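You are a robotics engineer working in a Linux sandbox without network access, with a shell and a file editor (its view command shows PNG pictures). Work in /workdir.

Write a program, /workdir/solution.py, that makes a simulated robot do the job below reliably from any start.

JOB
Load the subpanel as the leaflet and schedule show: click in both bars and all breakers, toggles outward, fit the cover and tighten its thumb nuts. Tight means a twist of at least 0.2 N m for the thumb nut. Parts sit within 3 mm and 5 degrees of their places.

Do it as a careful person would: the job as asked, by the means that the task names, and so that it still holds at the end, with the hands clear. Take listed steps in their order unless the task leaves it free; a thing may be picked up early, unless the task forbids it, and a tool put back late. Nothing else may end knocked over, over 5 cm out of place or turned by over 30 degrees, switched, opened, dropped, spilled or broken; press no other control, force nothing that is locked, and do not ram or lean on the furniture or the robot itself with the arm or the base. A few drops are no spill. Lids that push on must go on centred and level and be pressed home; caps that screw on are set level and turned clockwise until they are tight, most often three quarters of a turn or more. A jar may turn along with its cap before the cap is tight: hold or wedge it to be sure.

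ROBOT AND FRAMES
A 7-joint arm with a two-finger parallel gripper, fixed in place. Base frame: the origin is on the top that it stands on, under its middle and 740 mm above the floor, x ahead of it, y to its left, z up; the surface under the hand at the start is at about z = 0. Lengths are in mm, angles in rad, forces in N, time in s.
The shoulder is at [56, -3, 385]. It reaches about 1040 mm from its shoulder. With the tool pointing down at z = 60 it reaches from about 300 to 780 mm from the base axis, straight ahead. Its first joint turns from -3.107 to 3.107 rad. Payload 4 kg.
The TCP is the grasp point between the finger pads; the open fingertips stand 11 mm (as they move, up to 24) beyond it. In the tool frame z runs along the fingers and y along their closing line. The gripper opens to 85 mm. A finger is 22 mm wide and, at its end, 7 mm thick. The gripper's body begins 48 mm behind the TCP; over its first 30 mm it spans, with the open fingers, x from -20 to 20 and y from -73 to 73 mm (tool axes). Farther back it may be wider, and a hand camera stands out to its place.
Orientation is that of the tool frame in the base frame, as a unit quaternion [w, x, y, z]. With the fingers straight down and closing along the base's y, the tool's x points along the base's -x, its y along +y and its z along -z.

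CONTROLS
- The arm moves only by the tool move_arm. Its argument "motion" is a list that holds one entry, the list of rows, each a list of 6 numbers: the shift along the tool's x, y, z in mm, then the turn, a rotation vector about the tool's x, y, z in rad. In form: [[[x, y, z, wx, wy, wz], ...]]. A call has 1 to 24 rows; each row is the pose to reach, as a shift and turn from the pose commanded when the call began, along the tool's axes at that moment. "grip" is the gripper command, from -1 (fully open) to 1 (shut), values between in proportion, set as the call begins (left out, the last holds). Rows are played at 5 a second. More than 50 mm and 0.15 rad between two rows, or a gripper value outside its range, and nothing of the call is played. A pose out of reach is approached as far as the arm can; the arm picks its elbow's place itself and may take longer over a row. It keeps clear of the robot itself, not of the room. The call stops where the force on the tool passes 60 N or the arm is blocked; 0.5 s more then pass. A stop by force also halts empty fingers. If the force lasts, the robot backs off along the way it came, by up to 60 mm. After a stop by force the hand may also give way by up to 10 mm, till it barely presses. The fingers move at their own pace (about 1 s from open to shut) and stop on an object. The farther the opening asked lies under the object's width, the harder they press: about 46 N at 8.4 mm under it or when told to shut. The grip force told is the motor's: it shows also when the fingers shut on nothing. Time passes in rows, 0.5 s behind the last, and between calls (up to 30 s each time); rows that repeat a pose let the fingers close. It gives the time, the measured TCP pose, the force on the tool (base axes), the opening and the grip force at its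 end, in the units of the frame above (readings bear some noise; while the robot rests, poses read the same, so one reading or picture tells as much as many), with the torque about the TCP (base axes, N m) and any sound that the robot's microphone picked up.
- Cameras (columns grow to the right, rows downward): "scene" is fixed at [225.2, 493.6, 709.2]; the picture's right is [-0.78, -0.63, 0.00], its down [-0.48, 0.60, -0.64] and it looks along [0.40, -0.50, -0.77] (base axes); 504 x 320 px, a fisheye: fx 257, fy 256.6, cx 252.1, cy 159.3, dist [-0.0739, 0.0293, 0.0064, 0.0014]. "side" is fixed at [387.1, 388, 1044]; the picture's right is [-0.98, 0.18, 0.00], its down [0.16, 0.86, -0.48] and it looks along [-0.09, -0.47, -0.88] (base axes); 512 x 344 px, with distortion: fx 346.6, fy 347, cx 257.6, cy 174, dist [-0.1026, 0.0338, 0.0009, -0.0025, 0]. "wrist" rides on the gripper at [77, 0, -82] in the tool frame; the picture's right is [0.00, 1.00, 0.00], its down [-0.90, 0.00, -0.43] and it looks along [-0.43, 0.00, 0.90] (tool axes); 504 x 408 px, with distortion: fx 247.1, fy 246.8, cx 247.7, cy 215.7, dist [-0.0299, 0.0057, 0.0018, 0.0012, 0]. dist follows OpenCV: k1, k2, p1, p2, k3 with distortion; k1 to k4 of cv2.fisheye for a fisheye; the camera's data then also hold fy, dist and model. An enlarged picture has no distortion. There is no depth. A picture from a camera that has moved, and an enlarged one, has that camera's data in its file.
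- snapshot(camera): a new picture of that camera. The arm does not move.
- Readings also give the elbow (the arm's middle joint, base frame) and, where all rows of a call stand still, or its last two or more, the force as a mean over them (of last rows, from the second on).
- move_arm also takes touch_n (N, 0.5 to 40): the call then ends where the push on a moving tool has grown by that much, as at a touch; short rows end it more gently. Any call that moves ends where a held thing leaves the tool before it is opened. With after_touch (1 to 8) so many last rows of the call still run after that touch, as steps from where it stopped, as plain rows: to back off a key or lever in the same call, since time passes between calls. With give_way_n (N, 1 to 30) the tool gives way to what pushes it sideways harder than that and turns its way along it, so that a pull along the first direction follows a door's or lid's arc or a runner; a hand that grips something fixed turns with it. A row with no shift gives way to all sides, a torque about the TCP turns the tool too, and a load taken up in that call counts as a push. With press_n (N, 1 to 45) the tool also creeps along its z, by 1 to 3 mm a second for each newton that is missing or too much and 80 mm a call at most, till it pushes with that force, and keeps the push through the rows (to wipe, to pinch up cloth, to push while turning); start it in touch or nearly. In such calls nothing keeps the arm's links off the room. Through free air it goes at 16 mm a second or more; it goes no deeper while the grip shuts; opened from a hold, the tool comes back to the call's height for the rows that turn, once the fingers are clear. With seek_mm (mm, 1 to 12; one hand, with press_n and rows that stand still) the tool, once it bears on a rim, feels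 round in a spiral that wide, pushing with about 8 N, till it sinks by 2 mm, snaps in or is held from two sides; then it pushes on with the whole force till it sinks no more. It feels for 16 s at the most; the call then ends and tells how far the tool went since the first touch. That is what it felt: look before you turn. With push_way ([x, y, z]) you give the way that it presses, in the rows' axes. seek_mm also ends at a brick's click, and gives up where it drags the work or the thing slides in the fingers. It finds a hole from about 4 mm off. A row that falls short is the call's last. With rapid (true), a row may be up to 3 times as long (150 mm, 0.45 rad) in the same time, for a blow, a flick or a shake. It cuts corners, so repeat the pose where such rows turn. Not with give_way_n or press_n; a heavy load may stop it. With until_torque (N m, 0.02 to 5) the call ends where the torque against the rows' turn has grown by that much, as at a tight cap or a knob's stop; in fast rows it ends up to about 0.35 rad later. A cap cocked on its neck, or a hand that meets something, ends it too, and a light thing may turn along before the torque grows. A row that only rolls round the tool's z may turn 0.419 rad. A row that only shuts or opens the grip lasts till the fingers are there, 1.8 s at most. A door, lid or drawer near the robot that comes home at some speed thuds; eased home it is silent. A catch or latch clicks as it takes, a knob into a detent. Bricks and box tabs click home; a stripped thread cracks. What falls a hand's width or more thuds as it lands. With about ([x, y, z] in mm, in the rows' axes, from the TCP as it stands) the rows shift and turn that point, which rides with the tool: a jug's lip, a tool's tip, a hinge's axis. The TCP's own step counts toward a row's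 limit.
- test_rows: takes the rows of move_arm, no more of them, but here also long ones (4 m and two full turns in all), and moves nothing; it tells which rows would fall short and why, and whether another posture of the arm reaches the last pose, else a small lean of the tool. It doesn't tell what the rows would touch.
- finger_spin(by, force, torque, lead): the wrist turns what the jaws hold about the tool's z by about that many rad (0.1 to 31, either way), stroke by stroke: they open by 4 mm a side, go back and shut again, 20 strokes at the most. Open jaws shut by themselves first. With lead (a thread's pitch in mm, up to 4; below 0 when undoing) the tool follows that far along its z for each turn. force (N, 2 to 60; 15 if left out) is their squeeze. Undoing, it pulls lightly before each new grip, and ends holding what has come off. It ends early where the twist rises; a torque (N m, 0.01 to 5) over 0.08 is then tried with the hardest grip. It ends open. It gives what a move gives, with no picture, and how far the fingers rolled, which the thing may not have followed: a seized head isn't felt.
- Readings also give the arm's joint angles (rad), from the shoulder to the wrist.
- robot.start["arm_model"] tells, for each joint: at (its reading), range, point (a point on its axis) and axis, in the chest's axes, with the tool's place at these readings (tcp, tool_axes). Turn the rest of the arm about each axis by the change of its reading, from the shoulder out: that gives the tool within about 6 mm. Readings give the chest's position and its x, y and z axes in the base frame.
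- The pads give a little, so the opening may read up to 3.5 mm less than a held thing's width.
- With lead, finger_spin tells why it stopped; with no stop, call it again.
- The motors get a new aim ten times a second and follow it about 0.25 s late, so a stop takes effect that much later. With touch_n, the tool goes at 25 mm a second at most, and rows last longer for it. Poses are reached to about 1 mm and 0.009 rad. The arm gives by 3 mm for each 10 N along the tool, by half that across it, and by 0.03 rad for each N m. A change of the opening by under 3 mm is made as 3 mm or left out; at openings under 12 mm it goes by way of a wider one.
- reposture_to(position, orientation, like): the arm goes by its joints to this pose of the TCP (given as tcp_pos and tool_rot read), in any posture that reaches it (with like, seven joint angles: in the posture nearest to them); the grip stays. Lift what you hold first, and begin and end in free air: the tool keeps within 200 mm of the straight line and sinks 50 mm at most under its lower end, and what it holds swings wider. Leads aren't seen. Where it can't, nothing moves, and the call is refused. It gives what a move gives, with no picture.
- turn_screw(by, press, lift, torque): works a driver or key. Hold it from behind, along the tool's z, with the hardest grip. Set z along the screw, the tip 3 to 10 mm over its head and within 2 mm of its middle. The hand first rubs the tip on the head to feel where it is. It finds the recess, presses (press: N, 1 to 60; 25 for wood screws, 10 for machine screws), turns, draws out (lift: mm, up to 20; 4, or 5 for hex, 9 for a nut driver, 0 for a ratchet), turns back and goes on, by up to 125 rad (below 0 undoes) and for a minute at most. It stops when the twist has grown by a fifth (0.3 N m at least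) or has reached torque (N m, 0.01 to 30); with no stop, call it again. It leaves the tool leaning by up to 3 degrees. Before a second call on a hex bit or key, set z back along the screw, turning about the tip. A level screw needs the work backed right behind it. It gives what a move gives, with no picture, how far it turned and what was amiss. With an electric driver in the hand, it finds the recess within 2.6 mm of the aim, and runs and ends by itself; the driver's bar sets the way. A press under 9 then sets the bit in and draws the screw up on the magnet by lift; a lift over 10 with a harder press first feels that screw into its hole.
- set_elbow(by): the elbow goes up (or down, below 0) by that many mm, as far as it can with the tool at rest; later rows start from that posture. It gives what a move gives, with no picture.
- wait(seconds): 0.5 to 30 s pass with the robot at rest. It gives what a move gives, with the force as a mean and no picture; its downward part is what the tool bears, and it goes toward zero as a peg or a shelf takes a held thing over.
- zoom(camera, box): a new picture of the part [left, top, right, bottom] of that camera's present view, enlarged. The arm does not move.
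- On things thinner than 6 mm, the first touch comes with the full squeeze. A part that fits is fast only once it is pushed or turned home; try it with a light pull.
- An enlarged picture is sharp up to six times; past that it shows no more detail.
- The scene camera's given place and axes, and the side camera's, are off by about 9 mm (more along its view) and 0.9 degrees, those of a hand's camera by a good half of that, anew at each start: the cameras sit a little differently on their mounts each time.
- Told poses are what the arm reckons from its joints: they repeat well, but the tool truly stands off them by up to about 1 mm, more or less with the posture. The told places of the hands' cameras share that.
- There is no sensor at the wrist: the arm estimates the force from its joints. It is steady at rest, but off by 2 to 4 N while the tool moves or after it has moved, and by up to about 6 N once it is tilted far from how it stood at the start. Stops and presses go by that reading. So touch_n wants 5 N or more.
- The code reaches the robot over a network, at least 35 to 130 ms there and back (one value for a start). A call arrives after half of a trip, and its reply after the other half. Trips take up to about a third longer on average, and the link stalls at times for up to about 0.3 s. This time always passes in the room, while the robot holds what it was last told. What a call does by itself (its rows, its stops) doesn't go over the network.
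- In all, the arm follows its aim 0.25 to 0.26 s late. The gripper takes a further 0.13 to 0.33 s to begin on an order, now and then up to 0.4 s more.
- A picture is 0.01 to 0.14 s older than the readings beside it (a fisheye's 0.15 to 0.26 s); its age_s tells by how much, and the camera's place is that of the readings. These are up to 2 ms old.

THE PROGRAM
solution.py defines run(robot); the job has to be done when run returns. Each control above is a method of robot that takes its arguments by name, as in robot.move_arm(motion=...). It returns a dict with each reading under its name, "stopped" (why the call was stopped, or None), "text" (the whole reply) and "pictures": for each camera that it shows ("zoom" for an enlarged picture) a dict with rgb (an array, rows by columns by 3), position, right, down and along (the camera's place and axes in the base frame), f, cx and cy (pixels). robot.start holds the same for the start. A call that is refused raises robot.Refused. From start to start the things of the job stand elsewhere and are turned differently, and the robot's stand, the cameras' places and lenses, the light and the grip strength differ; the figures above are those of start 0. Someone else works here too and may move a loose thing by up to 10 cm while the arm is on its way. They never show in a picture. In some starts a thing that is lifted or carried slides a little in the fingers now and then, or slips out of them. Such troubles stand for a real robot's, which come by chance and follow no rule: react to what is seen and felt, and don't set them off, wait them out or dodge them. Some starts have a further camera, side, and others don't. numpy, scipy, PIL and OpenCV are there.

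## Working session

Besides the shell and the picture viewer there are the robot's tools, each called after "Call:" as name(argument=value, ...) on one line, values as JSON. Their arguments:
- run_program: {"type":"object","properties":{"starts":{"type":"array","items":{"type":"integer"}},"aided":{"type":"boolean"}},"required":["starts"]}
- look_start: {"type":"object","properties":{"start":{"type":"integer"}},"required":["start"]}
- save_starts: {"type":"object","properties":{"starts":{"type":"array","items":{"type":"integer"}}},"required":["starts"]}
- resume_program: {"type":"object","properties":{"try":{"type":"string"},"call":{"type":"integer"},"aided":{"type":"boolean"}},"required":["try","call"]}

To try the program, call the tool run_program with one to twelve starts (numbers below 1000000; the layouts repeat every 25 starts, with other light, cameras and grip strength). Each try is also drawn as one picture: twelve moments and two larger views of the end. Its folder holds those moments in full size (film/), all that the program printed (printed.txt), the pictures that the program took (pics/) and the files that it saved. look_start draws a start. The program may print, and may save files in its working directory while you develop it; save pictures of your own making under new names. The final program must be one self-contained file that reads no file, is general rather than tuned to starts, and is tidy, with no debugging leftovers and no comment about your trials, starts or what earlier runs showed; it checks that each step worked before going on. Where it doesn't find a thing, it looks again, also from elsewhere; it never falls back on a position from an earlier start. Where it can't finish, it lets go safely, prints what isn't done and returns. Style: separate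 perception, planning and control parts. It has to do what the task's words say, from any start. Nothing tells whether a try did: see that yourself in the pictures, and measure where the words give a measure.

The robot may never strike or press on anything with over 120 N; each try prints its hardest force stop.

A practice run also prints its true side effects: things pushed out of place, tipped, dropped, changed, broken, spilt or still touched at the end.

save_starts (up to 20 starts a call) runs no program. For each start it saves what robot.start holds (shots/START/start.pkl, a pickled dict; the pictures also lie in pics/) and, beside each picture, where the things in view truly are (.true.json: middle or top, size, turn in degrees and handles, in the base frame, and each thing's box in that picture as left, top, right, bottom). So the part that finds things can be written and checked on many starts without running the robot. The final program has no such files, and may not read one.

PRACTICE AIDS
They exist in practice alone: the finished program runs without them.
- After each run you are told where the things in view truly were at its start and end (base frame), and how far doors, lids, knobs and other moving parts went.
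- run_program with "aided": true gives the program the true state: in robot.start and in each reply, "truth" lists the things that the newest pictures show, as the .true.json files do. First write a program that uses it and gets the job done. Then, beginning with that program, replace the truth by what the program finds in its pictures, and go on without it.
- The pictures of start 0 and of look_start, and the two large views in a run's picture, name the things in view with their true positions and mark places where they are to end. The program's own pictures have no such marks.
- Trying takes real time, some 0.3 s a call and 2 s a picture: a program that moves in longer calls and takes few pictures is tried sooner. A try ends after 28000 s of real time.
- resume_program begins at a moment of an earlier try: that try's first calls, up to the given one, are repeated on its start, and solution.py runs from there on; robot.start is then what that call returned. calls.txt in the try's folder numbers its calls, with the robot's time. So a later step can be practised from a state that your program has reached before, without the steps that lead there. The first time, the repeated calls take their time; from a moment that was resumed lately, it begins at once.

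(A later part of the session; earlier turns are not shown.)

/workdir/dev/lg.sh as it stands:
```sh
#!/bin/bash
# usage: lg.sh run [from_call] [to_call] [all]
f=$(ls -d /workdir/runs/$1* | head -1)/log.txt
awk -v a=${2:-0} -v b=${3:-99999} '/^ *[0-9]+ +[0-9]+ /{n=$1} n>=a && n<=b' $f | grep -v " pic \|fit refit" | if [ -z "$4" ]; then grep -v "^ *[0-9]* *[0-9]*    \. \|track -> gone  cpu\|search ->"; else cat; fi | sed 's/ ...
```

Call:
run_program(starts=[464,465,466,467,468,469,470,471,472,473,474,475])

```text
start 464: the program ran to its end; ended at 2045 s after 946 calls; force stops 0; side effects: none; picture: runs/063_start464/film.png
truly, at the start (base frame, mm): subpanel middle [286.0, 243.0, 42.0], turned -92.0 degrees; panel cover middle [302.0, -109.0, 9.0], turned -96.0 degrees; neutral bar middle [496.0, 74.0, 7.0], turned 178.0 degrees; ground bar middle [631.0, -155.0, 7.0], turned -56.0 degrees; dryer breaker middle [326.0, 768.0, 25.0], turned -83.0 degrees; fifteen amp breaker middle [271.0, 660.0, 12.0], turned -173.0 degrees; ground fault breaker middle [147.0, 479.0, 12.0], turned 24.0 degrees; fifteen amp breaker middle [336.0, 579.0, 34.0], turned -92.0 degrees; fifteen amp breaker middle [235.0, 568.0, 12.0], turned -41.0 degrees; ground fault breaker middle [504.0, 555.0, 12.0], turned 134.0 degrees; twenty amp breaker middle [127.0, 722.0, 12.0], turned -128.0 degrees; arc fault breaker middle [432.0, 696.0, 12.0], turned -18.0 degrees; twenty amp breaker middle [36.0, 415.0, 12.0], turned -88.0 degrees; range breaker middle [101.0, 582.0, 25.0], turned -173.0 degrees; arc fault breaker middle [400.0, 515.0, 12.0], turned -136.0 degrees; twenty amp breaker middle [319.0, 448.0, 34.0], turned -69.0 degrees
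truly, at the end (base frame, mm): subpanel middle [286.0, 243.0, 42.0], turned -92.0 degrees; panel cover middle [286.0, 242.0, 75.0], turned -92.0 degrees; neutral bar middle [290.0, 356.0, 47.0], turned 88.0 degrees; ground bar middle [281.0, 130.0, 47.0], turned 88.0 degrees; dryer breaker middle [351.0, 282.0, 48.0], turned -92.0 degrees; fifteen amp breaker middle [313.0, 283.0, 48.0], turned -92.0 degrees; ground fault breaker middle [287.0, 284.0, 48.0], turned -92.0 degrees; fifteen amp breaker middle [262.0, 285.0, 48.0], turned -93.0 degrees; fifteen amp breaker middle [237.0, 286.0, 48.0], turned -93.0 degrees; ground fault breaker middle [211.0, 287.0, 48.0], turned -92.0 degrees; twenty amp breaker middle [309.0, 200.0, 48.0], turned -92.0 degrees; arc fault breaker middle [335.0, 199.0, 48.0], turned -92.0 degrees; twenty amp breaker middle [360.0, 198.0, 48.0], turned -93.0 degrees; range breaker middle [271.0, 202.0, 48.0], turned -92.0 degrees; arc fault breaker middle [233.0, 203.0, 48.0], turned -92.0 degrees; twenty amp breaker middle [208.0, 204.0, 48.0], turned -92.0 degrees
step 16 t=2045 real=2856

start 465: the program ran to its end; ended at 2237 s after 1063 calls; force stops 0; side effects: none; picture: runs/063_start465/film.png
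truly, at the start (base frame, mm): subpanel middle [349.0, -72.0, 42.0], turned -133.0 degrees; panel cover middle [95.0, -316.0, 9.0], turned -124.0 degrees; neutral bar middle [360.0, -570.0, 7.0], turned 142.0 degrees; ground bar middle [303.0, -450.0, 7.0], turned -30.0 degrees; dryer breaker middle [271.0, 267.0, 25.0], turned -162.0 degrees; fifteen amp breaker middle [534.0, 252.0, 34.0], turned 137.0 degrees; ground fault breaker middle [522.0, 64.0, 12.0], turned 46.0 degrees; fifteen amp breaker middle [703.0, 106.0, 12.0], turned 117.0 degrees; fifteen amp breaker middle [637.0, 274.0, 34.0], turned -144.0 degrees; ground fault breaker middle [461.0, 362.0, 12.0], turned -107.0 degrees; twenty amp breaker middle [782.0, 50.0, 12.0], turned 50.0 degrees; arc fault breaker middle [444.0, 164.0, 12.0], turned 15.0 degrees; twenty amp breaker middle [783.0, 214.0, 12.0], turned -109.0 degrees; range breaker middle [639.0, 175.0, 34.0], turned -124.0 degrees; arc fault breaker middle [590.0, -89.0, 12.0], turned 59.0 degrees; twenty amp breaker middle [656.0, 9.0, 12.0], turned -22.0 degrees
truly, at the end (base frame, mm): subpanel middle [349.0, -72.0, 42.0], turned -133.0 degrees; panel cover middle [349.0, -73.0, 75.0], turned -132.0 degrees; neutral bar middle [426.0, 11.0, 47.0], turned -132.0 degrees; ground bar middle [273.0, -155.0, 47.0], turned 47.0 degrees; dryer breaker middle [424.0, -85.0, 48.0], turned -133.0 degrees; fifteen amp breaker middle [396.0, -59.0, 48.0], turned -133.0 degrees; ground fault breaker middle [377.0, -42.0, 48.0], turned -133.0 degrees; fifteen amp breaker middle [359.0, -24.0, 48.0], turned -133.0 degrees; fifteen amp breaker middle [340.0, -7.0, 48.0], turned -133.0 degrees; ground fault breaker middle [321.0, 10.0, 48.0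], turned -132.0 degrees; twenty amp breaker middle [340.0, -120.0, 48.0], turned -132.0 degrees; arc fault breaker middle [284.0, -68.0, 48.0], turned -133.0 degrees; twenty amp breaker middle [265.0, -51.0, 48.0], turned -133.0 degrees; range breaker middle [312.0, -94.0, 48.0], turned -132.0 degrees; arc fault breaker middle [359.0, -137.0, 48.0], turned -133.0 degrees; twenty amp breaker middle [377.0, -154.0, 48.0], turned -133.0 degrees
cover, on the studs: it is no longer where it was; trying again
step 16 t=2237 real=2962

start 466: the program ran to its end; ended at 2295 s after 1133 calls; force stops 0; side effects: none; picture: runs/063_start466/film.png
truly, at the start (base frame, mm): subpanel middle [310.0, 200.0, 42.0], turned -90.0 degrees; panel cover middle [297.0, -149.0, 9.0], turned -97.0 degrees; neutral bar middle [479.0, 136.0, 7.0], turned 165.0 degrees; ground bar middle [576.0, -276.0, 7.0], turned 61.0 degrees; dryer breaker middle [371.0, 658.0, 25.0], turned -175.0 degrees; fifteen amp breaker middle [461.0, 539.0, 12.0], turned 74.0 degrees; ground fault breaker middle [150.0, 497.0, 12.0], turned 138.0 degrees; fifteen amp breaker middle [357.0, 520.0, 12.0], turned 172.0 degrees; fifteen amp breaker middle [150.0, 718.0, 12.0], turned -140.0 degrees; ground fault breaker middle [489.0, 417.0, 12.0], turned 119.0 degrees; twenty amp breaker middle [289.0, 642.0, 34.0], turned -74.0 degrees; arc fault breaker middle [252.0, 510.0, 12.0], turned -166.0 degrees; twenty amp breaker middle [374.0, 404.0, 12.0], turned -46.0 degrees; range breaker middle [489.0, 689.0, 25.0], turned 96.0 degrees; arc fault breaker middle [231.0, 391.0, 12.0], turned -49.0 degrees; twenty amp breaker middle [39.0, 468.0, 12.0], turned -111.0 degrees
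truly, at the end (base frame, mm): subpanel middle [310.0, 200.0, 42.0], turned -90.0 degrees; panel cover middle [311.0, 200.0, 75.0], turned -90.0 degrees; neutral bar middle [310.0, 313.0, 47.0], turned 90.0 degrees; ground bar middle [310.0, 87.0, 47.0], turned -90.0 degrees; dryer breaker middle [374.0, 241.0, 48.0], turned -90.0 degrees; fifteen amp breaker middle [336.0, 241.0, 48.0], turned -90.0 degrees; ground fault breaker middle [310.0, 241.0, 48.0], turned -90.0 degrees; fifteen amp breaker middle [285.0, 241.0, 48.0], turned -90.0 degrees; fifteen amp breaker middle [259.0, 241.0, 48.0], turned -90.0 degrees; ground fault breaker middle [234.0, 241.0, 48.0], turned -90.0 degrees; twenty amp breaker middle [336.0, 158.0, 48.0], turned -90.0 degrees; arc fault breaker middle [361.0, 158.0, 48.0], turned -90.0 degrees; twenty amp breaker middle [387.0, 158.0, 48.0], turned -90.0 degrees; range breaker middle [298.0, 158.0, 48.0], turned -90.0 degrees; arc fault breaker middle [260.0, 158.0, 48.0], turned -90.0 degrees; twenty amp breaker middle [234.0, 158.0, 48.0], turned -90.0 degrees
15 A breaker, left column, place 2: it slipped out of the fingers; trying again
ground fault breaker, left column, place 3: it slipped out of the fingers; tryin
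15 A breaker, left column, place 4: it slipped out of the fingers; trying again
20 A breaker, right column, place 1: it does not go in; trying again
arc fault breaker, right column, place 5: it slipped out of the fingers; trying 
20 A breaker, right column, place 6: it slipped out of the fingers; trying again
thumb nut, back stud: it slipped out of the fingers; trying again
step 16 t=2295 real=3109

start 467: the program ran to its end; ended at 1876 s after 876 calls; force stops 0; side effects: none; picture: runs/063_start467/film.png
truly, at the start (base frame, mm): subpanel middle [310.0, 250.0, 42.0], turned -90.0 degrees; panel cover middle [303.0, -123.0, 9.0], turned -86.0 degrees; neutral bar middle [581.0, -48.0, 7.0], turned 118.0 degrees; ground bar middle [566.0, -249.0, 7.0], turned -93.0 degrees; dryer breaker middle [452.0, 542.0, 25.0], turned -137.0 degrees; fifteen amp breaker middle [214.0, 489.0, 12.0], turned -85.0 degrees; ground fault breaker middle [491.0, 292.0, 12.0], turned 77.0 degrees; fifteen amp breaker middle [124.0, 552.0, 12.0], turned -83.0 degrees; fifteen amp breaker middle [281.0, 753.0, 12.0], turned 26.0 degrees; ground fault breaker middle [293.0, 484.0, 34.0], turned -104.0 degrees; twenty amp breaker middle [462.0, 707.0, 12.0], turned -81.0 degrees; arc fault breaker middle [124.0, 675.0, 12.0], turned 12.0 degrees; twenty amp breaker middle [342.0, 584.0, 12.0], turned 88.0 degrees; range breaker middle [236.0, 614.0, 25.0], turned 36.0 degrees; arc fault breaker middle [113.0, 448.0, 12.0], turned 157.0 degrees; twenty amp breaker middle [357.0, 476.0, 34.0], turned -87.0 degrees
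truly, at the end (base frame, mm): subpanel middle [311.0, 250.0, 42.0], turned -90.0 degrees; panel cover middle [311.0, 250.0, 75.0], turned -90.0 degrees; neutral bar middle [310.0, 363.0, 47.0], turned 90.0 degrees; ground bar middle [311.0, 137.0, 47.0], turned 90.0 degrees; dryer breaker middle [374.0, 291.0, 48.0], turned -90.0 degrees; fifteen amp breaker middle [260.0, 291.0, 48.0], turned -90.0 degrees; ground fault breaker middle [234.0, 291.0, 48.0], turned -90.0 degrees; fifteen amp breaker middle [336.0, 291.0, 48.0], turned -90.0 degrees; fifteen amp breaker middle [285.0, 291.0, 48.0], turned -90.0 degrees; ground fault breaker middle [311.0, 291.0, 48.0], turned -90.0 degrees; twenty amp breaker middle [234.0, 208.0, 48.0], turned -90.0 degrees; arc fault breaker middle [260.0, 208.0, 48.0], turned -90.0 degrees; twenty amp breaker middle [387.0, 208.0, 48.0], turned -90.0 degrees; range breaker middle [298.0, 208.0, 48.0], turned -90.0 degrees; arc fault breaker middle [361.0, 208.0, 48.0], turned -90.0 degrees; twenty amp breaker middle [336.0, 208.0, 48.0], turned -90.0 degrees
step 16 t=1876 real=2629

start 468: the program ran to its end; ended at 3001 s after 1444 calls; force stops 0; side effects: none; picture: runs/063_start468/film.png
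truly, at the start (base frame, mm): subpanel middle [310.0, 250.0, 42.0], turned -90.0 degrees; panel cover middle [282.0, -80.0, 9.0], turned -100.0 degrees; neutral bar middle [488.0, 65.0, 7.0], turned -173.0 degrees; ground bar middle [558.0, -253.0, 7.0], turned -116.0 degrees; dryer breaker middle [486.0, 782.0, 25.0], turned 150.0 degrees; fifteen amp breaker middle [255.0, 602.0, 34.0], turned 68.0 degrees; ground fault breaker middle [339.0, 671.0, 12.0], turned -72.0 degrees; fifteen amp breaker middle [210.0, 691.0, 12.0], turned 136.0 degrees; fifteen amp breaker middle [31.0, 662.0, 12.0], turned -80.0 degrees; ground fault breaker middle [241.0, 475.0, 12.0], turned 13.0 degrees; twenty amp breaker middle [360.0, 577.0, 12.0], turned -140.0 degrees; arc fault breaker middle [104.0, 517.0, 12.0], turned 105.0 degrees; twenty amp breaker middle [492.0, 567.0, 12.0], turned 123.0 degrees; range breaker middle [330.0, 793.0, 25.0], turned -164.0 degrees; arc fault breaker middle [30.0, 297.0, 12.0], turned -5.0 degrees; twenty amp breaker middle [401.0, 452.0, 12.0], turned 31.0 degrees
truly, at the end (base frame, mm): subpanel middle [314.0, 249.0, 42.0], turned -90.0 degrees; panel cover middle [313.0, 249.0, 75.0], turned -90.0 degrees; neutral bar middle [314.0, 362.0, 47.0], turned -90.0 degrees; ground bar middle [314.0, 136.0, 47.0], turned 90.0 degrees; dryer breaker middle [378.0, 290.0, 48.0], turned -90.0 degrees; fifteen amp breaker middle [289.0, 291.0, 48.0], turned -90.0 degrees; ground fault breaker middle [238.0, 291.0, 48.0], turned -90.0 degrees; fifteen amp breaker middle [340.0, 291.0, 48.0], turned -90.0 degrees; fifteen amp breaker middle [263.0, 291.0, 48.0], turned -90.0 degrees; ground fault breaker middle [314.0, 291.0, 48.0], turned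 -90.0 degrees; twenty amp breaker middle [390.0, 208.0, 48.0], turned -91.0 degrees; arc fault breaker middle [365.0, 208.0, 48.0], turned -90.0 degrees; twenty amp breaker middle [238.0, 208.0, 48.0], turned -91.0 degrees; range breaker middle [302.0, 208.0, 48.0], turned -90.0 degrees; arc fault breaker middle [263.0, 208.0, 48.0], turned -91.0 degrees; twenty amp breaker middle [339.0, 208.0, 48.0], turned -90.0 degrees
ground bar, right holder: it does not lie as was thought; trying again
dryer breaker, left column, place 1: it is no longer where it was; trying again
dryer breaker, left column, place 1: it is no longer where it was; trying again
15 A breaker, left column, place 2: it does not go in; trying again
15 A breaker, left column, place 2: it is no longer where it was; trying again
15 A breaker, left column, place 5: it is no longer where it was; trying again
ground fault breaker, left column, place 6: it is no longer where it was; trying
20 A breaker, right column, place 3: it is no longer where it was; trying again
20 A breaker, right column, place 3: it does not go in; trying again
range breaker, right column, place 4: it is no longer where it was; trying again
range breaker, right column, place 4: it is no longer where it was; trying again
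range breaker, right column, place 4: it is no longer where it was; trying again
step 16 t=3001 real=3775

start 469: the program ran to its end; ended at 2323 s after 1121 calls; force stops 0; side effects: none; picture: runs/063_start469/film.png
truly, at the start (base frame, mm): subpanel middle [298.0, 41.0, 42.0], turned -93.0 degrees; panel cover middle [280.0, -297.0, 9.0], turned -82.0 degrees; neutral bar middle [473.0, -67.0, 7.0], turned 12.0 degrees; ground bar middle [577.0, -303.0, 7.0], turned -19.0 degrees; dryer breaker middle [471.0, 332.0, 25.0], turned -179.0 degrees; fifteen amp breaker middle [182.0, 586.0, 12.0], turned -84.0 degrees; ground fault breaker middle [231.0, 273.0, 34.0], turned -96.0 degrees; fifteen amp breaker middle [149.0, 479.0, 12.0], turned -147.0 degrees; fifteen amp breaker middle [374.0, 242.0, 12.0], turned -154.0 degrees; ground fault breaker middle [101.0, 357.0, 12.0], turned 16.0 degrees; twenty amp breaker middle [499.0, 420.0, 12.0], turned 156.0 degrees; arc fault breaker middle [263.0, 422.0, 34.0], turned -86.0 degrees; twenty amp breaker middle [353.0, 432.0, 12.0], turned -96.0 degrees; range breaker middle [456.0, 537.0, 25.0], turned -179.0 degrees; arc fault breaker middle [159.0, 259.0, 12.0], turned -178.0 degrees; twenty amp breaker middle [318.0, 315.0, 12.0], turned 170.0 degrees
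truly, at the end (base frame, mm): subpanel middle [298.0, 43.0, 42.0], turned -93.0 degrees; panel cover middle [298.0, 42.0, 75.0], turned -93.0 degrees; neutral bar middle [304.0, 155.0, 47.0], turned 87.0 degrees; ground bar middle [293.0, -70.0, 47.0], turned -93.0 degrees; dryer breaker middle [364.0, 81.0, 48.0], turned -93.0 degrees; fifteen amp breaker middle [275.0, 85.0, 48.0], turned -93.0 degrees; ground fault breaker middle [225.0, 88.0, 48.0], turned -93.0 degrees; fifteen amp breaker middle [326.0, 83.0, 48.0], turned -93.0 degrees; fifteen amp breaker middle [250.0, 87.0, 48.0], turned -93.0 degrees; ground fault breaker middle [301.0, 84.0, 48.0], turned -93.0 degrees; twenty amp breaker middle [322.0, 0.0, 48.0], turned -93.0 degrees; arc fault breaker middle [246.0, 4.0, 48.0], turned -94.0 degrees; twenty amp breaker middle [220.0, 5.0, 48.0], turned -93.0 degrees; range breaker middle [284.0, 2.0, 48.0], turned -93.0 degrees; arc fault breaker middle [347.0, -2.0, 48.0], turned -93.0 degrees; twenty amp breaker middle [372.0, -3.0, 48.0], turned -93.0 degrees
ground bar, right holder: it is no longer where it was; trying again
ground bar, right holder: it slipped out of the fingers; trying again
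15 A breaker, left column, place 5: it slipped out of the fingers; trying again
ground fault breaker, left column, place 6: it slipped out of the fingers; tryin
arc fault breaker, right column, place 5: it slipped out of the fingers; trying 
step 16 t=2323 real=3153

start 470: the program ran to its end; ended at 2156 s after 1066 calls; force stops 0; side effects: none; picture: runs/063_start470/film.png
truly, at the start (base frame, mm): subpanel middle [289.0, 141.0, 42.0], turned -89.0 degrees; panel cover middle [291.0, -202.0, 9.0], turned -75.0 degrees; neutral bar middle [477.0, -42.0, 9.0], turned -1.0 degrees; ground bar middle [546.0, -127.0, 7.0], turned 173.0 degrees; dryer breaker middle [368.0, 394.0, 25.0], turned -37.0 degrees; fifteen amp breaker middle [206.0, 661.0, 12.0], turned 15.0 degrees; ground fault breaker middle [495.0, 456.0, 12.0], turned -109.0 degrees; fifteen amp breaker middle [242.0, 608.0, 12.0], turned -131.0 degrees; fifteen amp breaker middle [121.0, 350.0, 12.0], turned -96.0 degrees; ground fault breaker middle [484.0, 119.0, 12.0], turned 134.0 degrees; twenty amp breaker middle [267.0, 471.0, 12.0], turned 104.0 degrees; arc fault breaker middle [158.0, 475.0, 12.0], turned -69.0 degrees; twenty amp breaker middle [499.0, 622.0, 12.0], turned 84.0 degrees; range breaker middle [370.0, 553.0, 34.0], turned -81.0 degrees; arc fault breaker middle [233.0, 353.0, 12.0], turned 56.0 degrees; twenty amp breaker middle [372.0, 673.0, 12.0], turned -118.0 degrees
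truly, at the end (base frame, mm): subpanel middle [289.0, 143.0, 42.0], turned -89.0 degrees; panel cover middle [289.0, 143.0, 75.0], turned -89.0 degrees; neutral bar middle [287.0, 256.0, 47.0], turned 91.0 degrees; ground bar middle [291.0, 30.0, 47.0], turned -89.0 degrees; dryer breaker middle [351.0, 185.0, 48.0], turned -89.0 degrees; fifteen amp breaker middle [237.0, 183.0, 48.0], turned -89.0 degrees; ground fault breaker middle [288.0, 184.0, 48.0], turned -88.0 degrees; fifteen amp breaker middle [313.0, 185.0, 48.0], turned -89.0 degrees; fifteen amp breaker middle [263.0, 184.0, 48.0], turned -89.0 degrees; ground fault breaker middle [212.0, 183.0, 48.0], turned -89.0 degrees; twenty amp breaker middle [366.0, 103.0, 48.0], turned -89.0 degrees; arc fault breaker middle [340.0, 102.0, 48.0], turned -89.0 degrees; twenty amp breaker middle [315.0, 102.0, 48.0], turned -89.0 degrees; range breaker middle [277.0, 101.0, 48.0], turned -89.0 degrees; arc fault breaker middle [239.0, 100.0, 48.0], turned -89.0 degrees; twenty amp breaker middle [213.0, 100.0, 48.0], turned -89.0 degrees
15 A breaker, left column, place 4: it slipped out of the fingers; trying again
15 A breaker, left column, place 5: it slipped out of the fingers; trying again
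arc fault breaker, right column, place 2: it slipped out of the fingers; trying 
arc fault breaker, right column, place 2: it does not go in; trying again
arc fault breaker, right column, place 5: it slipped out of the fingers; trying 
step 16 t=2156 real=3041

start 471: the program ran to its end; ended at 1988 s after 938 calls; force stops 0; side effects: none; picture: runs/063_start471/film.png
truly, at the start (base frame, mm): subpanel middle [310.0, 150.0, 42.0], turned -90.0 degrees; panel cover middle [236.0, -241.0, 9.0], turned 88.0 degrees; neutral bar middle [288.0, -52.0, 7.0], turned -80.0 degrees; ground bar middle [486.0, -209.0, 7.0], turned -15.0 degrees; dryer breaker middle [464.0, 510.0, 25.0], turned -15.0 degrees; fifteen amp breaker middle [74.0, 343.0, 12.0], turned -28.0 degrees; ground fault breaker middle [204.0, 364.0, 34.0], turned -97.0 degrees; fifteen amp breaker middle [231.0, 579.0, 12.0], turned 53.0 degrees; fifteen amp breaker middle [327.0, 592.0, 12.0], turned 32.0 degrees; ground fault breaker middle [477.0, 142.0, 12.0], turned -101.0 degrees; twenty amp breaker middle [110.0, 576.0, 12.0], turned 50.0 degrees; arc fault breaker middle [397.0, 428.0, 12.0], turned 37.0 degrees; twenty amp breaker middle [302.0, 467.0, 12.0], turned -71.0 degrees; range breaker middle [461.0, 648.0, 25.0], turned 171.0 degrees; arc fault breaker middle [270.0, 357.0, 34.0], turned -115.0 degrees; twenty amp breaker middle [403.0, 348.0, 12.0], turned -156.0 degrees
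truly, at the end (base frame, mm): subpanel middle [310.0, 150.0, 42.0], turned -90.0 degrees; panel cover middle [311.0, 151.0, 75.0], turned 90.0 degrees; neutral bar middle [310.0, 263.0, 47.0], turned -90.0 degrees; ground bar middle [310.0, 37.0, 47.0], turned -90.0 degrees; dryer breaker middle [374.0, 192.0, 48.0], turned -90.0 degrees; fifteen amp breaker middle [259.0, 192.0, 48.0], turned -90.0 degrees; ground fault breaker middle [310.0, 192.0, 48.0], turned -90.0 degrees; fifteen amp breaker middle [285.0, 192.0, 48.0], turned -90.0 degrees; fifteen amp breaker middle [336.0, 192.0, 48.0], turned -90.0 degrees; ground fault breaker middle [234.0, 192.0, 48.0], turned -90.0 degrees; twenty amp breaker middle [386.0, 109.0, 48.0], turned -90.0 degrees; arc fault breaker middle [361.0, 109.0, 48.0], turned -90.0 degrees; twenty amp breaker middle [336.0, 109.0, 48.0], turned -90.0 degrees; range breaker middle [297.0, 109.0, 48.0], turned -90.0 degrees; arc fault breaker middle [259.0, 109.0, 48.0], turned -90.0 degrees; twenty amp breaker middle [234.0, 109.0, 48.0], turned -90.0 degrees
step 16 t=1988 real=2781

start 472: the program ran to its end; ended at 1902 s after 921 calls; force stops 0; side effects: none; picture: runs/063_start472/film.png
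truly, at the start (base frame, mm): subpanel middle [292.0, 195.0, 42.0], turned -88.0 degrees; panel cover middle [274.0, -157.0, 9.0], turned -85.0 degrees; neutral bar middle [504.0, -47.0, 9.0], turned 5.0 degrees; ground bar middle [500.0, -338.0, 7.0], turned 128.0 degrees; dryer breaker middle [411.0, 509.0, 25.0], turned -2.0 degrees; fifteen amp breaker middle [41.0, 659.0, 12.0], turned 24.0 degrees; ground fault breaker middle [64.0, 310.0, 12.0], turned -9.0 degrees; fifteen amp breaker middle [382.0, 378.0, 34.0], turned 11.0 degrees; fifteen amp breaker middle [372.0, 424.0, 12.0], turned -5.0 degrees; ground fault breaker middle [103.0, 455.0, 12.0], turned 171.0 degrees; twenty amp breaker middle [277.0, 431.0, 12.0], turned -172.0 degrees; arc fault breaker middle [153.0, 622.0, 12.0], turned 85.0 degrees; twenty amp breaker middle [368.0, 630.0, 34.0], turned -94.0 degrees; range breaker middle [448.0, 657.0, 25.0], turned 108.0 degrees; arc fault breaker middle [256.0, 553.0, 12.0], turned -54.0 degrees; twenty amp breaker middle [269.0, 746.0, 12.0], turned -176.0 degrees
truly, at the end (base frame, mm): subpanel middle [292.0, 196.0, 42.0], turned -88.0 degrees; panel cover middle [293.0, 196.0, 75.0], turned -88.0 degrees; neutral bar middle [288.0, 309.0, 47.0], turned 92.0 degrees; ground bar middle [295.0, 83.0, 47.0], turned 92.0 degrees; dryer breaker middle [354.0, 239.0, 48.0], turned -88.0 degrees; fifteen amp breaker middle [240.0, 235.0, 48.0], turned -88.0 degrees; ground fault breaker middle [291.0, 237.0, 48.0], turned -88.0 degrees; fifteen amp breaker middle [316.0, 238.0, 48.0], turned -88.0 degrees; fifteen amp breaker middle [265.0, 236.0, 48.0], turned -88.0 degrees; ground fault breaker middle [214.0, 235.0, 48.0], turned -88.0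 degrees; twenty amp breaker middle [319.0, 155.0, 48.0], turned -88.0 degrees; arc fault breaker middle [344.0, 156.0, 48.0], turned -88.0 degrees; twenty amp breaker middle [369.0, 157.0, 48.0], turned -88.0 degrees; range breaker middle [281.0, 154.0, 48.0], turned -88.0 degrees; arc fault breaker middle [242.0, 153.0, 48.0], turned -89.0 degrees; twenty amp breaker middle [217.0, 152.0, 48.0], turned -88.0 degrees
step 16 t=1902 real=2720

start 473: the program ran to its end; ended at 2159 s after 1023 calls; force stops 0; side effects: none; picture: runs/063_start473/film.png
truly, at the start (base frame, mm): subpanel middle [291.0, 192.0, 42.0], turned -89.0 degrees; panel cover middle [300.0, -147.0, 9.0], turned -86.0 degrees; neutral bar middle [599.0, -80.0, 7.0], turned -98.0 degrees; ground bar middle [504.0, -289.0, 7.0], turned 45.0 degrees; dryer breaker middle [439.0, 535.0, 25.0], turned -44.0 degrees; fifteen amp breaker middle [58.0, 473.0, 12.0], turned 45.0 degrees; ground fault breaker middle [184.0, 412.0, 12.0], turned 115.0 degrees; fifteen amp breaker middle [383.0, 410.0, 12.0], turned -94.0 degrees; fifteen amp breaker middle [284.0, 398.0, 12.0], turned -24.0 degrees; ground fault breaker middle [506.0, 493.0, 12.0], turned 151.0 degrees; twenty amp breaker middle [288.0, 556.0, 12.0], turned 158.0 degrees; arc fault breaker middle [467.0, 399.0, 12.0], turned 140.0 degrees; twenty amp breaker middle [499.0, 666.0, 12.0], turned -129.0 degrees; range breaker middle [171.0, 734.0, 25.0], turned 26.0 degrees; arc fault breaker middle [307.0, 665.0, 12.0], turned 97.0 degrees; twenty amp breaker middle [103.0, 606.0, 12.0], turned 160.0 degrees
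truly, at the end (base frame, mm): subpanel middle [292.0, 192.0, 42.0], turned -89.0 degrees; panel cover middle [293.0, 192.0, 75.0], turned -89.0 degrees; neutral bar middle [289.0, 305.0, 47.0], turned 91.0 degrees; ground bar middle [294.0, 79.0, 47.0], turned 91.0 degrees; dryer breaker middle [354.0, 235.0, 48.0], turned -89.0 degrees; fifteen amp breaker middle [240.0, 232.0, 48.0], turned -89.0 degrees; ground fault breaker middle [215.0, 232.0, 48.0], turned -88.0 degrees; fifteen amp breaker middle [266.0, 233.0, 48.0], turned -89.0 degrees; fifteen amp breaker middle [316.0, 234.0, 48.0], turned -89.0 degrees; ground fault breaker middle [291.0, 233.0, 48.0], turned -89.0 degrees; twenty amp breaker middle [369.0, 152.0, 48.0], turned -89.0 degrees; arc fault breaker middle [242.0, 149.0, 48.0], turned -88.0 degrees; twenty amp breaker middle [217.0, 149.0, 48.0], turned -89.0 degrees; range breaker middle [280.0, 150.0, 48.0], turned -89.0 degrees; arc fault breaker middle [344.0, 152.0, 48.0], turned -89.0 degrees; twenty amp breaker middle [318.0, 151.0, 48.0], turned -89.0 degrees
step 16 t=2159 real=2858

start 474: the program ran to its end; ended at 1871 s after 968 calls; force stops 0; side effects: none; picture: runs/063_start474/film.png
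truly, at the start (base frame, mm): subpanel middle [275.0, 141.0, 42.0], turned -87.0 degrees; panel cover middle [234.0, -202.0, 9.0], turned -91.0 degrees; neutral bar middle [487.0, -148.0, 9.0], turned 8.0 degrees; ground bar middle [539.0, -273.0, 7.0], turned -120.0 degrees; dryer breaker middle [382.0, 390.0, 25.0], turned 96.0 degrees; fifteen amp breaker middle [289.0, 386.0, 12.0], turned -123.0 degrees; ground fault breaker middle [186.0, 383.0, 12.0], turned -141.0 degrees; fifteen amp breaker middle [307.0, 664.0, 12.0], turned 27.0 degrees; fifteen amp breaker middle [136.0, 648.0, 12.0], turned -176.0 degrees; ground fault breaker middle [510.0, 581.0, 12.0], turned -105.0 degrees; twenty amp breaker middle [267.0, 541.0, 12.0], turned -26.0 degrees; arc fault breaker middle [382.0, 505.0, 12.0], turned 111.0 degrees; twenty amp breaker middle [128.0, 574.0, 12.0], turned 12.0 degrees; range breaker middle [480.0, 367.0, 25.0], turned 6.0 degrees; arc fault breaker middle [60.0, 442.0, 12.0], turned -146.0 degrees; twenty amp breaker middle [481.0, 226.0, 12.0], turned 67.0 degrees
truly, at the end (base frame, mm): subpanel middle [277.0, 141.0, 42.0], turned -87.0 degrees; panel cover middle [278.0, 140.0, 75.0], turned -87.0 degrees; neutral bar middle [272.0, 254.0, 47.0], turned 93.0 degrees; ground bar middle [283.0, 28.0, 47.0], turned -87.0 degrees; dryer breaker middle [339.0, 186.0, 48.0], turned -87.0 degrees; fifteen amp breaker middle [225.0, 180.0, 48.0], turned -87.0 degrees; ground fault breaker middle [275.0, 183.0, 48.0], turned -87.0 degrees; fifteen amp breaker middle [301.0, 184.0, 48.0], turned -87.0 degrees; fifteen amp breaker middle [250.0, 181.0, 48.0], turned -87.0 degrees; ground fault breaker middle [199.0, 179.0, 48.0], turned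 -87.0 degrees; twenty amp breaker middle [204.0, 96.0, 48.0], turned -87.0 degrees; arc fault breaker middle [330.0, 102.0, 48.0], turned -87.0 degrees; twenty amp breaker middle [356.0, 104.0, 48.0], turned -87.0 degrees; range breaker middle [267.0, 99.0, 48.0], turned -87.0 degrees; arc fault breaker middle [229.0, 97.0, 48.0], turned -87.0 degrees; twenty amp breaker middle [305.0, 101.0, 48.0], turned -87.0 degrees
neutral bar, left holder: it does not go in; trying again
ground bar, right holder: it is no longer where it was; trying again
ground bar, right holder: it slipped out of the fingers; trying again
15 A breaker, left column, place 2: it slipped out of the fingers; trying again
arc fault breaker, right column, place 2: it slipped out of the fingers; trying 
range breaker, right column, place 4: it slipped out of the fingers; trying agai
range breaker, right column, place 4: it does not go in; trying again
thumb nut, back stud: it slipped out of the fingers; trying again
thumb nut, back stud: the jaws missed it; trying again
thumb nut, back stud: the jaws missed it; trying again
thumb nut, back stud: the jaws missed it; trying again
thumb nut, back stud: the jaws missed it; trying again
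Stopped: the nut cannot be tightened. Not done: thumb nut (back stud); thumb nut
step 15 t=1871 real=2700

start 475: the program ran to its end; ended at 2409 s after 1191 calls; force stops 0; side effects: none; picture: runs/063_start475/film.png
truly, at the start (base frame, mm): subpanel middle [189.0, -269.0, 42.0], turned -134.0 degrees; panel cover middle [-114.0, -476.0, 9.0], turned -161.0 degrees; neutral bar middle [151.0, -709.0, 7.0], turned -55.0 degrees; ground bar middle [150.0, -606.0, 9.0], turned -62.0 degrees; dryer breaker middle [521.0, -146.0, 25.0], turned -44.0 degrees; fifteen amp breaker middle [222.0, 45.0, 12.0], turned -141.0 degrees; ground fault breaker middle [167.0, -35.0, 34.0], turned -137.0 degrees; fifteen amp breaker middle [666.0, -42.0, 12.0], turned -61.0 degrees; fifteen amp breaker middle [456.0, -41.0, 12.0], turned 80.0 degrees; ground fault breaker middle [439.0, -201.0, 12.0], turned -20.0 degrees; twenty amp breaker middle [518.0, 168.0, 12.0], turned 100.0 degrees; arc fault breaker middle [592.0, 98.0, 12.0], turned 166.0 degrees; twenty amp breaker middle [414.0, 47.0, 12.0], turned -48.0 degrees; range breaker middle [551.0, 1.0, 25.0], turned -46.0 degrees; arc fault breaker middle [217.0, 169.0, 12.0], turned -138.0 degrees; twenty amp breaker middle [326.0, -86.0, 12.0], turned 126.0 degrees
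truly, at the end (base frame, mm): subpanel middle [190.0, -268.0, 42.0], turned -134.0 degrees; panel cover middle [189.0, -268.0, 75.0], turned -134.0 degrees; neutral bar middle [268.0, -187.0, 47.0], turned -134.0 degrees; ground bar middle [112.0, -350.0, 47.0], turned 46.0 degrees; dryer breaker middle [264.0, -282.0, 48.0], turned -134.0 degrees; fifteen amp breaker middle [181.0, -203.0, 48.0], turned -134.0 degrees; ground fault breaker middle [163.0, -186.0, 48.0], turned -134.0 degrees; fifteen amp breaker middle [237.0, -256.0, 48.0], turned -134.0 degrees; fifteen amp breaker middle [200.0, -221.0, 48.0], turned -134.0 degrees; ground fault breaker middle [218.0, -238.0, 48.0], turned -134.0 degrees; twenty amp breaker middle [106.0, -246.0, 48.0], turned -134.0 degrees; arc fault breaker middle [198.0, -334.0, 48.0], turned -134.0 degrees; twenty amp breaker middle [216.0, -351.0, 48.0], turned -134.0 degrees; range breaker middle [152.0, -290.0, 48.0], turned -134.0 degrees; arc fault breaker middle [124.0, -263.0, 48.0], turned -134.0 degrees; twenty amp breaker middle [179.0, -316.0, 48.0], turned -134.0 degrees
dryer breaker, left column, place 1: it slipped out of the fingers; trying again
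dryer breaker, left column, place 1: it is no longer where it was; trying again
dryer breaker, left column, place 1: it slipped out of the fingers; trying again
15 A breaker, left column, place 2: it slipped out of the fingers; trying again
15 A breaker, left column, place 4: it slipped out of the fingers; trying again
15 A breaker, left column, place 5: it does not lie as was thought; trying again
20 A breaker, right column, place 1: the fingers met something; trying again
step 16 t=2409 real=3284
```

```bash
cd /workdir && grep -n "fill =====" runs/063_start474/log.txt | tail -3 | cut -c1-100; n=$(grep "fill ===== 15" runs/063_start474/log.txt | head -1 | awk '{print $1}'); W=170 dev/lg.sh 063_start474 $n 2000 all | cut -c1-170 | head -170
```

```text
1326: 820   1637 fill ===== 13 20 A breaker right column, place 6
1407: 871   1723 fill ===== 14 cover on the studs
1444: 895   1757 fill ===== 15 thumb nut back stud
 895 1757 . 3 p [288.5 140.7 131.1] F [ 0.7 -0.2 -1. ] Tz -0.22 op 22.3 q [ 0.3 0.6 -0.2 2.3 0.1 0.4 -0.5] el 735
 895 1757 fill ===== 15 thumb nut back stud
 895 1757 inspect <thumb nut [ 608 -203 8] +z s=0.68 g=1.2>
 896 1761 . 11 p [ 577.4 -164.2 164.5] F [ 1.4 -0.5 0.3] Tz -0.13 op 22.3 q [-0. 0.7 0.3 1.8 0.1 0.4 -0.7] el 703
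 898 1761 track -> gone <ground ba [ 539 -273 7] -x s=0.72 g=0.2 scr=1.0> cpu=0.1
 898 1761 search -> 2 cpu=0.4
 898 1761 inspect -> <thumb nut [ 608 -203 8] +z s=0.67 g=0.2> cpu=0.7
 898 1761 pick_up <thumb nut [ 608 -203 8] +z s=0.67 g=0.2>
 899 1765 . 1 grip=0.13 p [ 576.7 -165.5 164.3] F [1.9 1.2 0.1] Tz -0.2 op 36.4 q [-0. 0.7 0.3 1.8 0.1 0.4 -0.7] el 703
 900 1767 . 9 p [ 607.1 -203.6 62.5] F [1.8 2.2 0.6] Tz -0.02 op 36.4 q [-0.2 1.1 0.3 1.3 -0.3 0.8 -1.2] el 592
 901 1767 fit confirm s=0.70 seen=0.54 [ 0.3 -0.5 -0. 0. 0. -0. ]
 902 1768 . 1 p [ 607.1 -203.4 62.8] F [1.9 2.1 0.6] Tz -0.01 op 36.4 q [-0.2 1.1 0.3 1.3 -0.3 0.8 -1.2] el 592
 903 1770 . 7 touch_n=12 p [ 607.6 -203. 28.3] F [1. 1.1 2.8] Tz -0.03 op 36.4 q [-0.2 1.1 0.2 1.3 -0.3 0.7 -1.2] el 570
 904 1770 . 1 p [ 607.5 -202.9 28.6] F [0.9 1.1 2.8] Tz -0.01 op 36.4 q [-0.2 1.1 0.2 1.3 -0.3 0.7 -1.2] el 570
 905 1771 . 1 p [ 607.3 -201.9 26.9] F [1.7 1.1 2. ] Tz -0.05 op 36.4 q [-0.2 1.1 0.2 1.3 -0.3 0.7 -1.2] el 569
 906 1772 . 1 p [ 607.9 -203. 26.7] F [2. 1.9 0.7] Tz -0.07 op 36.4 q [-0.2 1.1 0.2 1.3 -0.3 0.8 -1.2] el 568
 907 1773 . 1 grip=1.0 p [ 608.1 -203. 27.1] F [2. 1.7 0.9] Tz -0.06 op 26.4 q [-0.2 1.1 0.2 1.3 -0.3 0.8 -1.2] el 568
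 908 1774 . 3 p [ 608.4 -203. 47.6] F [ 0.8 0.5 -2.2] Tz -0.21 op 26.4 q [-0.2 1.1 0.3 1.3 -0.3 0.8 -1.2] el 582
 908 1774 pick_up -> w=25 tilt=0 cpu=1.5
 909 1776 . 21 p [537.2 -50.2 138.4] F [ 2.4 -0.6 0. ] Tz -0.19 op 0.0 q [ 0. 0.7 0.2 1.7 -0.2 0.7 -1.1] el 692 heard: thud stopped in row 8: the held thing left the tool
 910 1778 . wait seconds=0.5 p [537. -49.8 138.4] F [ 1.9 -0.9 0.1] Tz -0.24 op 0.0 q [ 0. 0.7 0.2 1.7 -0.2 0.7 -1.1] el 692
 910 1778 SETBACK it slipped out of the fingers
 910 1778 PRINT thumb nut, back stud: it slipped out of the fingers; trying again
 910 1778 recover 
 911 1779 . 1 grip=0.53 p [537. -49.8 138.4] F [ 1.9 -0.9 0. ] Tz -0.23 op 19.9 q [ 0. 0.7 0.2 1.7 -0.2 0.7 -1.1] el 692
 912 1782 . 10 p [ 603.2 -117.7 223.8] F [ 1.6 1.8 -0.6] Tz -0.14 op 19.9 q [-0.3 1. -0. 1. -0.1 1.5 -0.4] el 626
 913 1783 . 1 grip=-1.0 p [ 603.2 -117.6 223.9] F [ 1.6 1.7 -0.5] Tz -0.17 op 84.8 q [-0.3 1. -0. 1. -0.1 1.5 -0.4] el 626
 914 1783 track -> gone <ground ba [ 539 -273 7] -x s=0.72 g=0.2 scr=1.0> cpu=0.0
 914 1783 search -> 2 cpu=0.4
 914 1783 inspect <thumb nut [ 648 -118 8] +z s=0.72 g=1.1>
 915 1789 . 20 p [ 605.3 -142.2 165. ] F [2.2 2. 0.4] Tz -0.26 op 84.8 q [-0.6 0.8 -0.4 1.6 0.1 0.6 0.8] el 679
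 916 1790 . set_elbow by=300 p [ 605.2 -142.2 165. ] F [0.7 0.9 0.7] Tz -0.22 op 84.8 q [-0.6 0.8 -0.3 1.6 -0. 0.6 0.9] el 684 OOR row 1
 918 1790 track -> gone <ground ba [ 539 -273 7] -x s=0.72 g=0.2 scr=1.0> cpu=0.1
 918 1790 search -> 2 cpu=0.6
 918 1790 inspect -> <thumb nut [ 647 -117 8] +z s=0.81 g=0.2> cpu=0.9
 918 1790 pick_up <thumb nut [ 647 -117 8] +z s=0.81 g=0.2>
 919 1793 . 1 grip=0.13 p [ 605.3 -142.3 164.9] F [0.6 1. 0.8] Tz -0.23 op 37.2 q [-0.6 0.8 -0.3 1.6 -0. 0.6 0.9] el 684
 920 1796 . 12 p [ 656.5 -114.2 63.7] F [ 0.8 0.6 -0.5] Tz -0.2 op 37.2 q [-0.1 1.2 0. 0.9 0. 1.2 0.4] el 539
 921 1796 fit confirm s=0.62 seen=0.41 [-1. 1.3 -1.7 0. 0. 0. ]
 922 1797 . 1 p [ 657.2 -114.2 61.4] F [ 0.6 1.5 -0.4] Tz -0.12 op 37.2 q [-0.1 1.2 0. 0.9 0. 1.2 0.4] el 537
 923 1799 . 7 touch_n=12 p [ 651.9 -115.7 27.6] F [2. 0.5 0.7] Tz -0.12 op 37.2 q [-0.1 1.2 0. 1. 0. 1.1 0.4] el 519
 924 1800 . 1 p [ 652. -115.4 28.3] F [2.1 0.2 0.4] Tz -0.16 op 37.2 q [-0.1 1.2 0. 1. 0. 1.1 0.4] el 520
 925 1801 . 1 grip=1.0 p [ 652. -115.4 28.4] F [2.3 0.5 0.6] Tz -0.13 op 26.4 q [-0.1 1.2 0. 1. 0. 1.1 0.4] el 520
 926 1802 . 3 p [ 652. -115.9 47.8] F [ 1.3 1.9 -2.2] Tz -0.08 op 26.4 q [-0.1 1.2 0. 1. 0. 1.1 0.4] el 533
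 926 1802 pick_up -> w=25 tilt=10 cpu=1.4
 927 1806 . 12 p [ 651.1 -115.2 328. ] F [ 0.8 0.2 -0.3] Tz -0.02 op 26.4 q [-0.1 0.9 0. 0.7 0. 1.7 0.4] el 637
 928 1809 . 12 p [384.1 148.7 139.6] F [ 1.3 -0.3 -1.7] Tz -0.12 op 25.9 q [ 0.4 0.6 -0.2 2.1 0.5 0.6 0.6] el 725
 929 1809 in_hand s=0.64 seen=0.39 w=105 [ 0.8 -1.2 -1.4 0.1 0. -0. ] 
 929 1809 carry -> place=True tilt=10 cpu=1.0
 929 1809 install 
 929 1809 fit install s=0.63 seen=0.07 [-0.3 -0.3 -0.3 -0. 0. -0.2]
 930 1810 . 2 p [383.9 151.4 117.1] F [ 1. -0.2 0.2] Tz -0.06 op 25.9 q [ 0.4 0.7 -0.2 2.1 0.5 0.5 0.6] el 711
 931 1811 . 1 p [384.7 150.8 118.8] F [ 0.8 0.4 -1.2] Tz -0.01 op 25.9 q [ 0.5 0.7 -0.2 2.1 0.5 0.5 0.6] el 712
 932 1812 . 1 p [384.3 152.1 118.7] F [ 2. -0.9 -0.4] Tz 0.02 op 25.9 q [ 0.5 0.7 -0.1 2.1 0.5 0.5 0.6] el 713
 933 1813 . 1 p [384.4 151.8 117.5] F [ 1.6 0.7 -0.2] Tz -0.04 op 25.9 q [ 0.4 0.7 -0.2 2.1 0.5 0.5 0.6] el 711
 934 1816 . 12 touch_n=8.0 p [384.6 151.3 96.1] F [0.3 0.4 3.5] Tz -0.15 op 25.9 q [ 0.5 0.7 -0.1 2.1 0.5 0.5 0.6] el 697
 934 1816 let_go snaps=14 pops=0
 935 1817 . 1 grip=0.25 p [384.5 151.2 95. ] F [0.9 0.5 1.2] Tz -0.16 op 31.9 q [ 0.5 0.7 -0.1 2.1 0.5 0.5 0.6] el 696
 936 1818 . 3 p [383.6 157.2 130.4] F [ 1.6 1.3 -2.6] Tz -0.17 op 31.9 q [ 0.4 0.7 -0.2 2.1 0.5 0.6 0.6] el 719
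 937 1822 . 19 p [384.8 146.9 131.7] F [ 2.6 0.7 -0.1] Tz -0.01 op 31.9 q [-0. 0.7 -0.7 2.1 0.9 0.6 1.9] el 703
 938 1824 . set_elbow by=300 p [384.8 146.7 131.8] F [ 1. 1.3 -0.1] Tz -0.06 op 31.9 q [ 0.3 0.6 -0.2 2.2 0.3 0.4 2.4] el 730 OOR row 1
 939 1825 . 2 p [384.6 146.2 103.1] F [ 1.1 -0.6 1. ] Tz -0.09 op 31.9 q [ 0.3 0.7 -0.2 2.2 0.3 0.3 2.4] el 711
 940 1827 . 1 grip=1.0 p [384.8 146.2 103.5] F [ 1.2 -0.4 -0.1] Tz -0.14 op 15.6 q [ 0.3 0.7 -0.2 2.2 0.3 0.3 2.4] el 711
 940 1827 SETBACK the jaws missed it
 941 1828 . 1 grip=0.13 p [384.7 146.2 103.4] F [ 1.3 -0.5 -0.9] Tz -0.14 op 37.2 q [ 0.3 0.7 -0.2 2.2 0.3 0.3 2.4] el 711
 942 1829 . 3 p [384.2 146. 138.4] F [ 2.1 0.7 -0.6] Tz -0.21 op 37.2 q [ 0.3 0.6 -0.2 2.1 0.3 0.4 2.5] el 734
 942 1829 PRINT thumb nut, back stud: the jaws missed it; trying again
 943 1832 . 12 p [384.6 97.7 233. ] F [ 2. 2.3 -1.7] Tz 0.01 op 37.2 q [-0.1 0.3 -0.2 2.2 -0.4 0.7 1.9] el 781
 944 1832 fit screw_down s=0.63 seen=0.39 [ 1.1 -0.6 0. 0. 0. 0. ]
 945 1836 . 14 p [386.6 146. 132.3] F [0.5 1.7 1.6] Tz -0.31 op 37.2 q [ 0.3 0.6 -0.2 2.1 0.3 0.4 2.4] el 730
 946 1837 . 2 p [385.9 145.6 103.3] F [0.9 0.7 0.9] Tz -0.22 op 37.2 q [ 0.3 0.7 -0.2 2.2 0.3 0.3 2.4] el 711
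 947 1838 . 1 grip=1.0 p [386. 146. 103.7] F [0.9 1.9 1.3] Tz -0.22 op 15.6 q [ 0.3 0.7 -0.2 2.2 0.3 0.3 2.4] el 711
 947 1838 SETBACK the jaws missed it
 948 1840 . 1 grip=0.13 p [385.9 146. 103.6] F [1.5 0.5 0.7] Tz -0.25 op 37.2 q [ 0.3 0.7 -0.2 2.2 0.3 0.3 2.4] el 711
 949 1841 . 3 p [385.9 145.9 138.6] F [ 0.8 1.5 -1.3] Tz -0.02 op 37.2 q [ 0.3 0.6 -0.2 2.1 0.3 0.4 2.4] el 733
 949 1841 PRINT thumb nut, back stud: the jaws missed it; trying again
 950 1844 . 12 p [385.5 97.3 232.7] F [ 0.5 1.9 -1.3] Tz -0.31 op 37.2 q [-0.1 0.3 -0.2 2.2 -0.4 0.7 1.9] el 781
 951 1844 fit screw_down s=0.60 seen=0.41 [-0.7 -0.2 0. 0. 0. -0. ]
 952 1847 . 14 p [385.5 145.3 132.1] F [1.3 0.5 0. ] Tz -0.08 op 37.2 q [ 0.3 0.6 -0.2 2.1 0.3 0.4 2.4] el 729
 953 1848 . 2 p [384.5 145.6 104. ] F [2.5 0.6 0.8] Tz -0.12 op 37.2 q [ 0.3 0.7 -0.2 2.2 0.3 0.3 2.4] el 711
 954 1849 . 1 p [386.4 146. 103.1] F [ 1.8 -0.1 -0.2] Tz -0.14 op 37.2 q [ 0.3 0.7 -0.1 2.2 0.3 0.3 2.4] el 711
 955 1850 . 1 p [385.6 145.4 104.3] F [ 1.3 0.8 -0.2] Tz -0.16 op 37.2 q [ 0.3 0.7 -0.2 2.2 0.3 0.3 2.4] el 711
 956 1851 . 1 grip=1.0 p [385.9 146.1 104.1] F [ 1.8 2.5 -0.2] Tz -0.17 op 14.8 q [ 0.3 0.7 -0.2 2.2 0.3 0.3 2.4] el 711
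 956 1851 SETBACK the jaws missed it
 957 1852 . 1 grip=0.13 p [385.2 145.3 103.7] F [2.5 0.6 0.1] Tz -0.15 op 36.8 q [ 0.3 0.7 -0.2 2.2 0.3 0.3 2.4] el 711
 958 1853 . 3 p [385.3 144.4 138.4] F [-0.1 1.2 -1.6] Tz -0.04 op 36.8 q [ 0.2 0.6 -0.2 2.1 0.3 0.4 2.4] el 733
 958 1853 PRINT thumb nut, back stud: the jaws missed it; trying again
 959 1856 . 12 p [384.9 98.1 233.3] F [1. 2.4 0.3] Tz -0.02 op 36.8 q [-0.1 0.3 -0.2 2.2 -0.4 0.7 1.9] el 781
 960 1856 fit screw_down s=0.63 seen=0.39 [ 0.2 -0.5 0. 0. 0. -0. ]
 961 1860 . 14 p [385.6 145.2 132.6] F [ 1. -0.6 1.3] Tz -0.13 op 36.8 q [ 0.3 0.6 -0.2 2.1 0.3 0.4 2.4] el 730
 962 1861 . 2 p [385.2 145.2 103. ] F [ 2.7 -0.8 2.3] Tz -0.1 op 36.8 q [ 0.3 0.7 -0.2 2.2 0.3 0.3 2.4] el 710
 963 1863 . 1 grip=1.0 p [385.3 146.1 104. ] F [ 2.4 2.6 -0.3] Tz -0.24 op 14.8 q [ 0.3 0.7 -0.2 2.2 0.3 0.3 2.4] el 712
 963 1863 SETBACK the jaws missed it
 964 1864 . 1 grip=0.13 p [385.8 145. 103.7] F [ 2.5 1.1 -0.8] Tz -0.25 op 36.8 q [ 0.3 0.7 -0.2 2.2 0.3 0.3 2.4] el 711
 965 1865 . 3 p [386. 145.3 138.5] F [ 0. 0.3 -1.6] Tz -0.07 op 36.8 q [ 0.2 0.6 -0.2 2.1 0.3 0.4 2.4] el 733
 965 1865 PRINT thumb nut, back stud: the jaws missed it; trying again
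 966 1868 . 12 p [384.6 97.7 233.5] F [ 1.5 1.7 -1.8] Tz -0.17 op 36.8 q [-0.1 0.3 -0.2 2.2 -0.4 0.7 1.9] el 782
 967 1868 fit screw_down s=0.59 seen=0.39 [-0.4 0.4 0. 0. 0. 0. ]
 967 1868 SETBACK the nut cannot be tightened
 967 1868 PRINT Stopped: the nut cannot be tightened. Not done: thumb nut (back stud); thumb nut (front stud)
 968 1871 . 10 p [519.1 138.1 400.4] F [ 0.1 0.7 -0.1] Tz -0.16 op 36.8 q [ 0.5 0.3 0.2 1.6 -0.1 1.1 0.1] el 790
 968 1871 PRINT step 15 t=1871 real=2700
```

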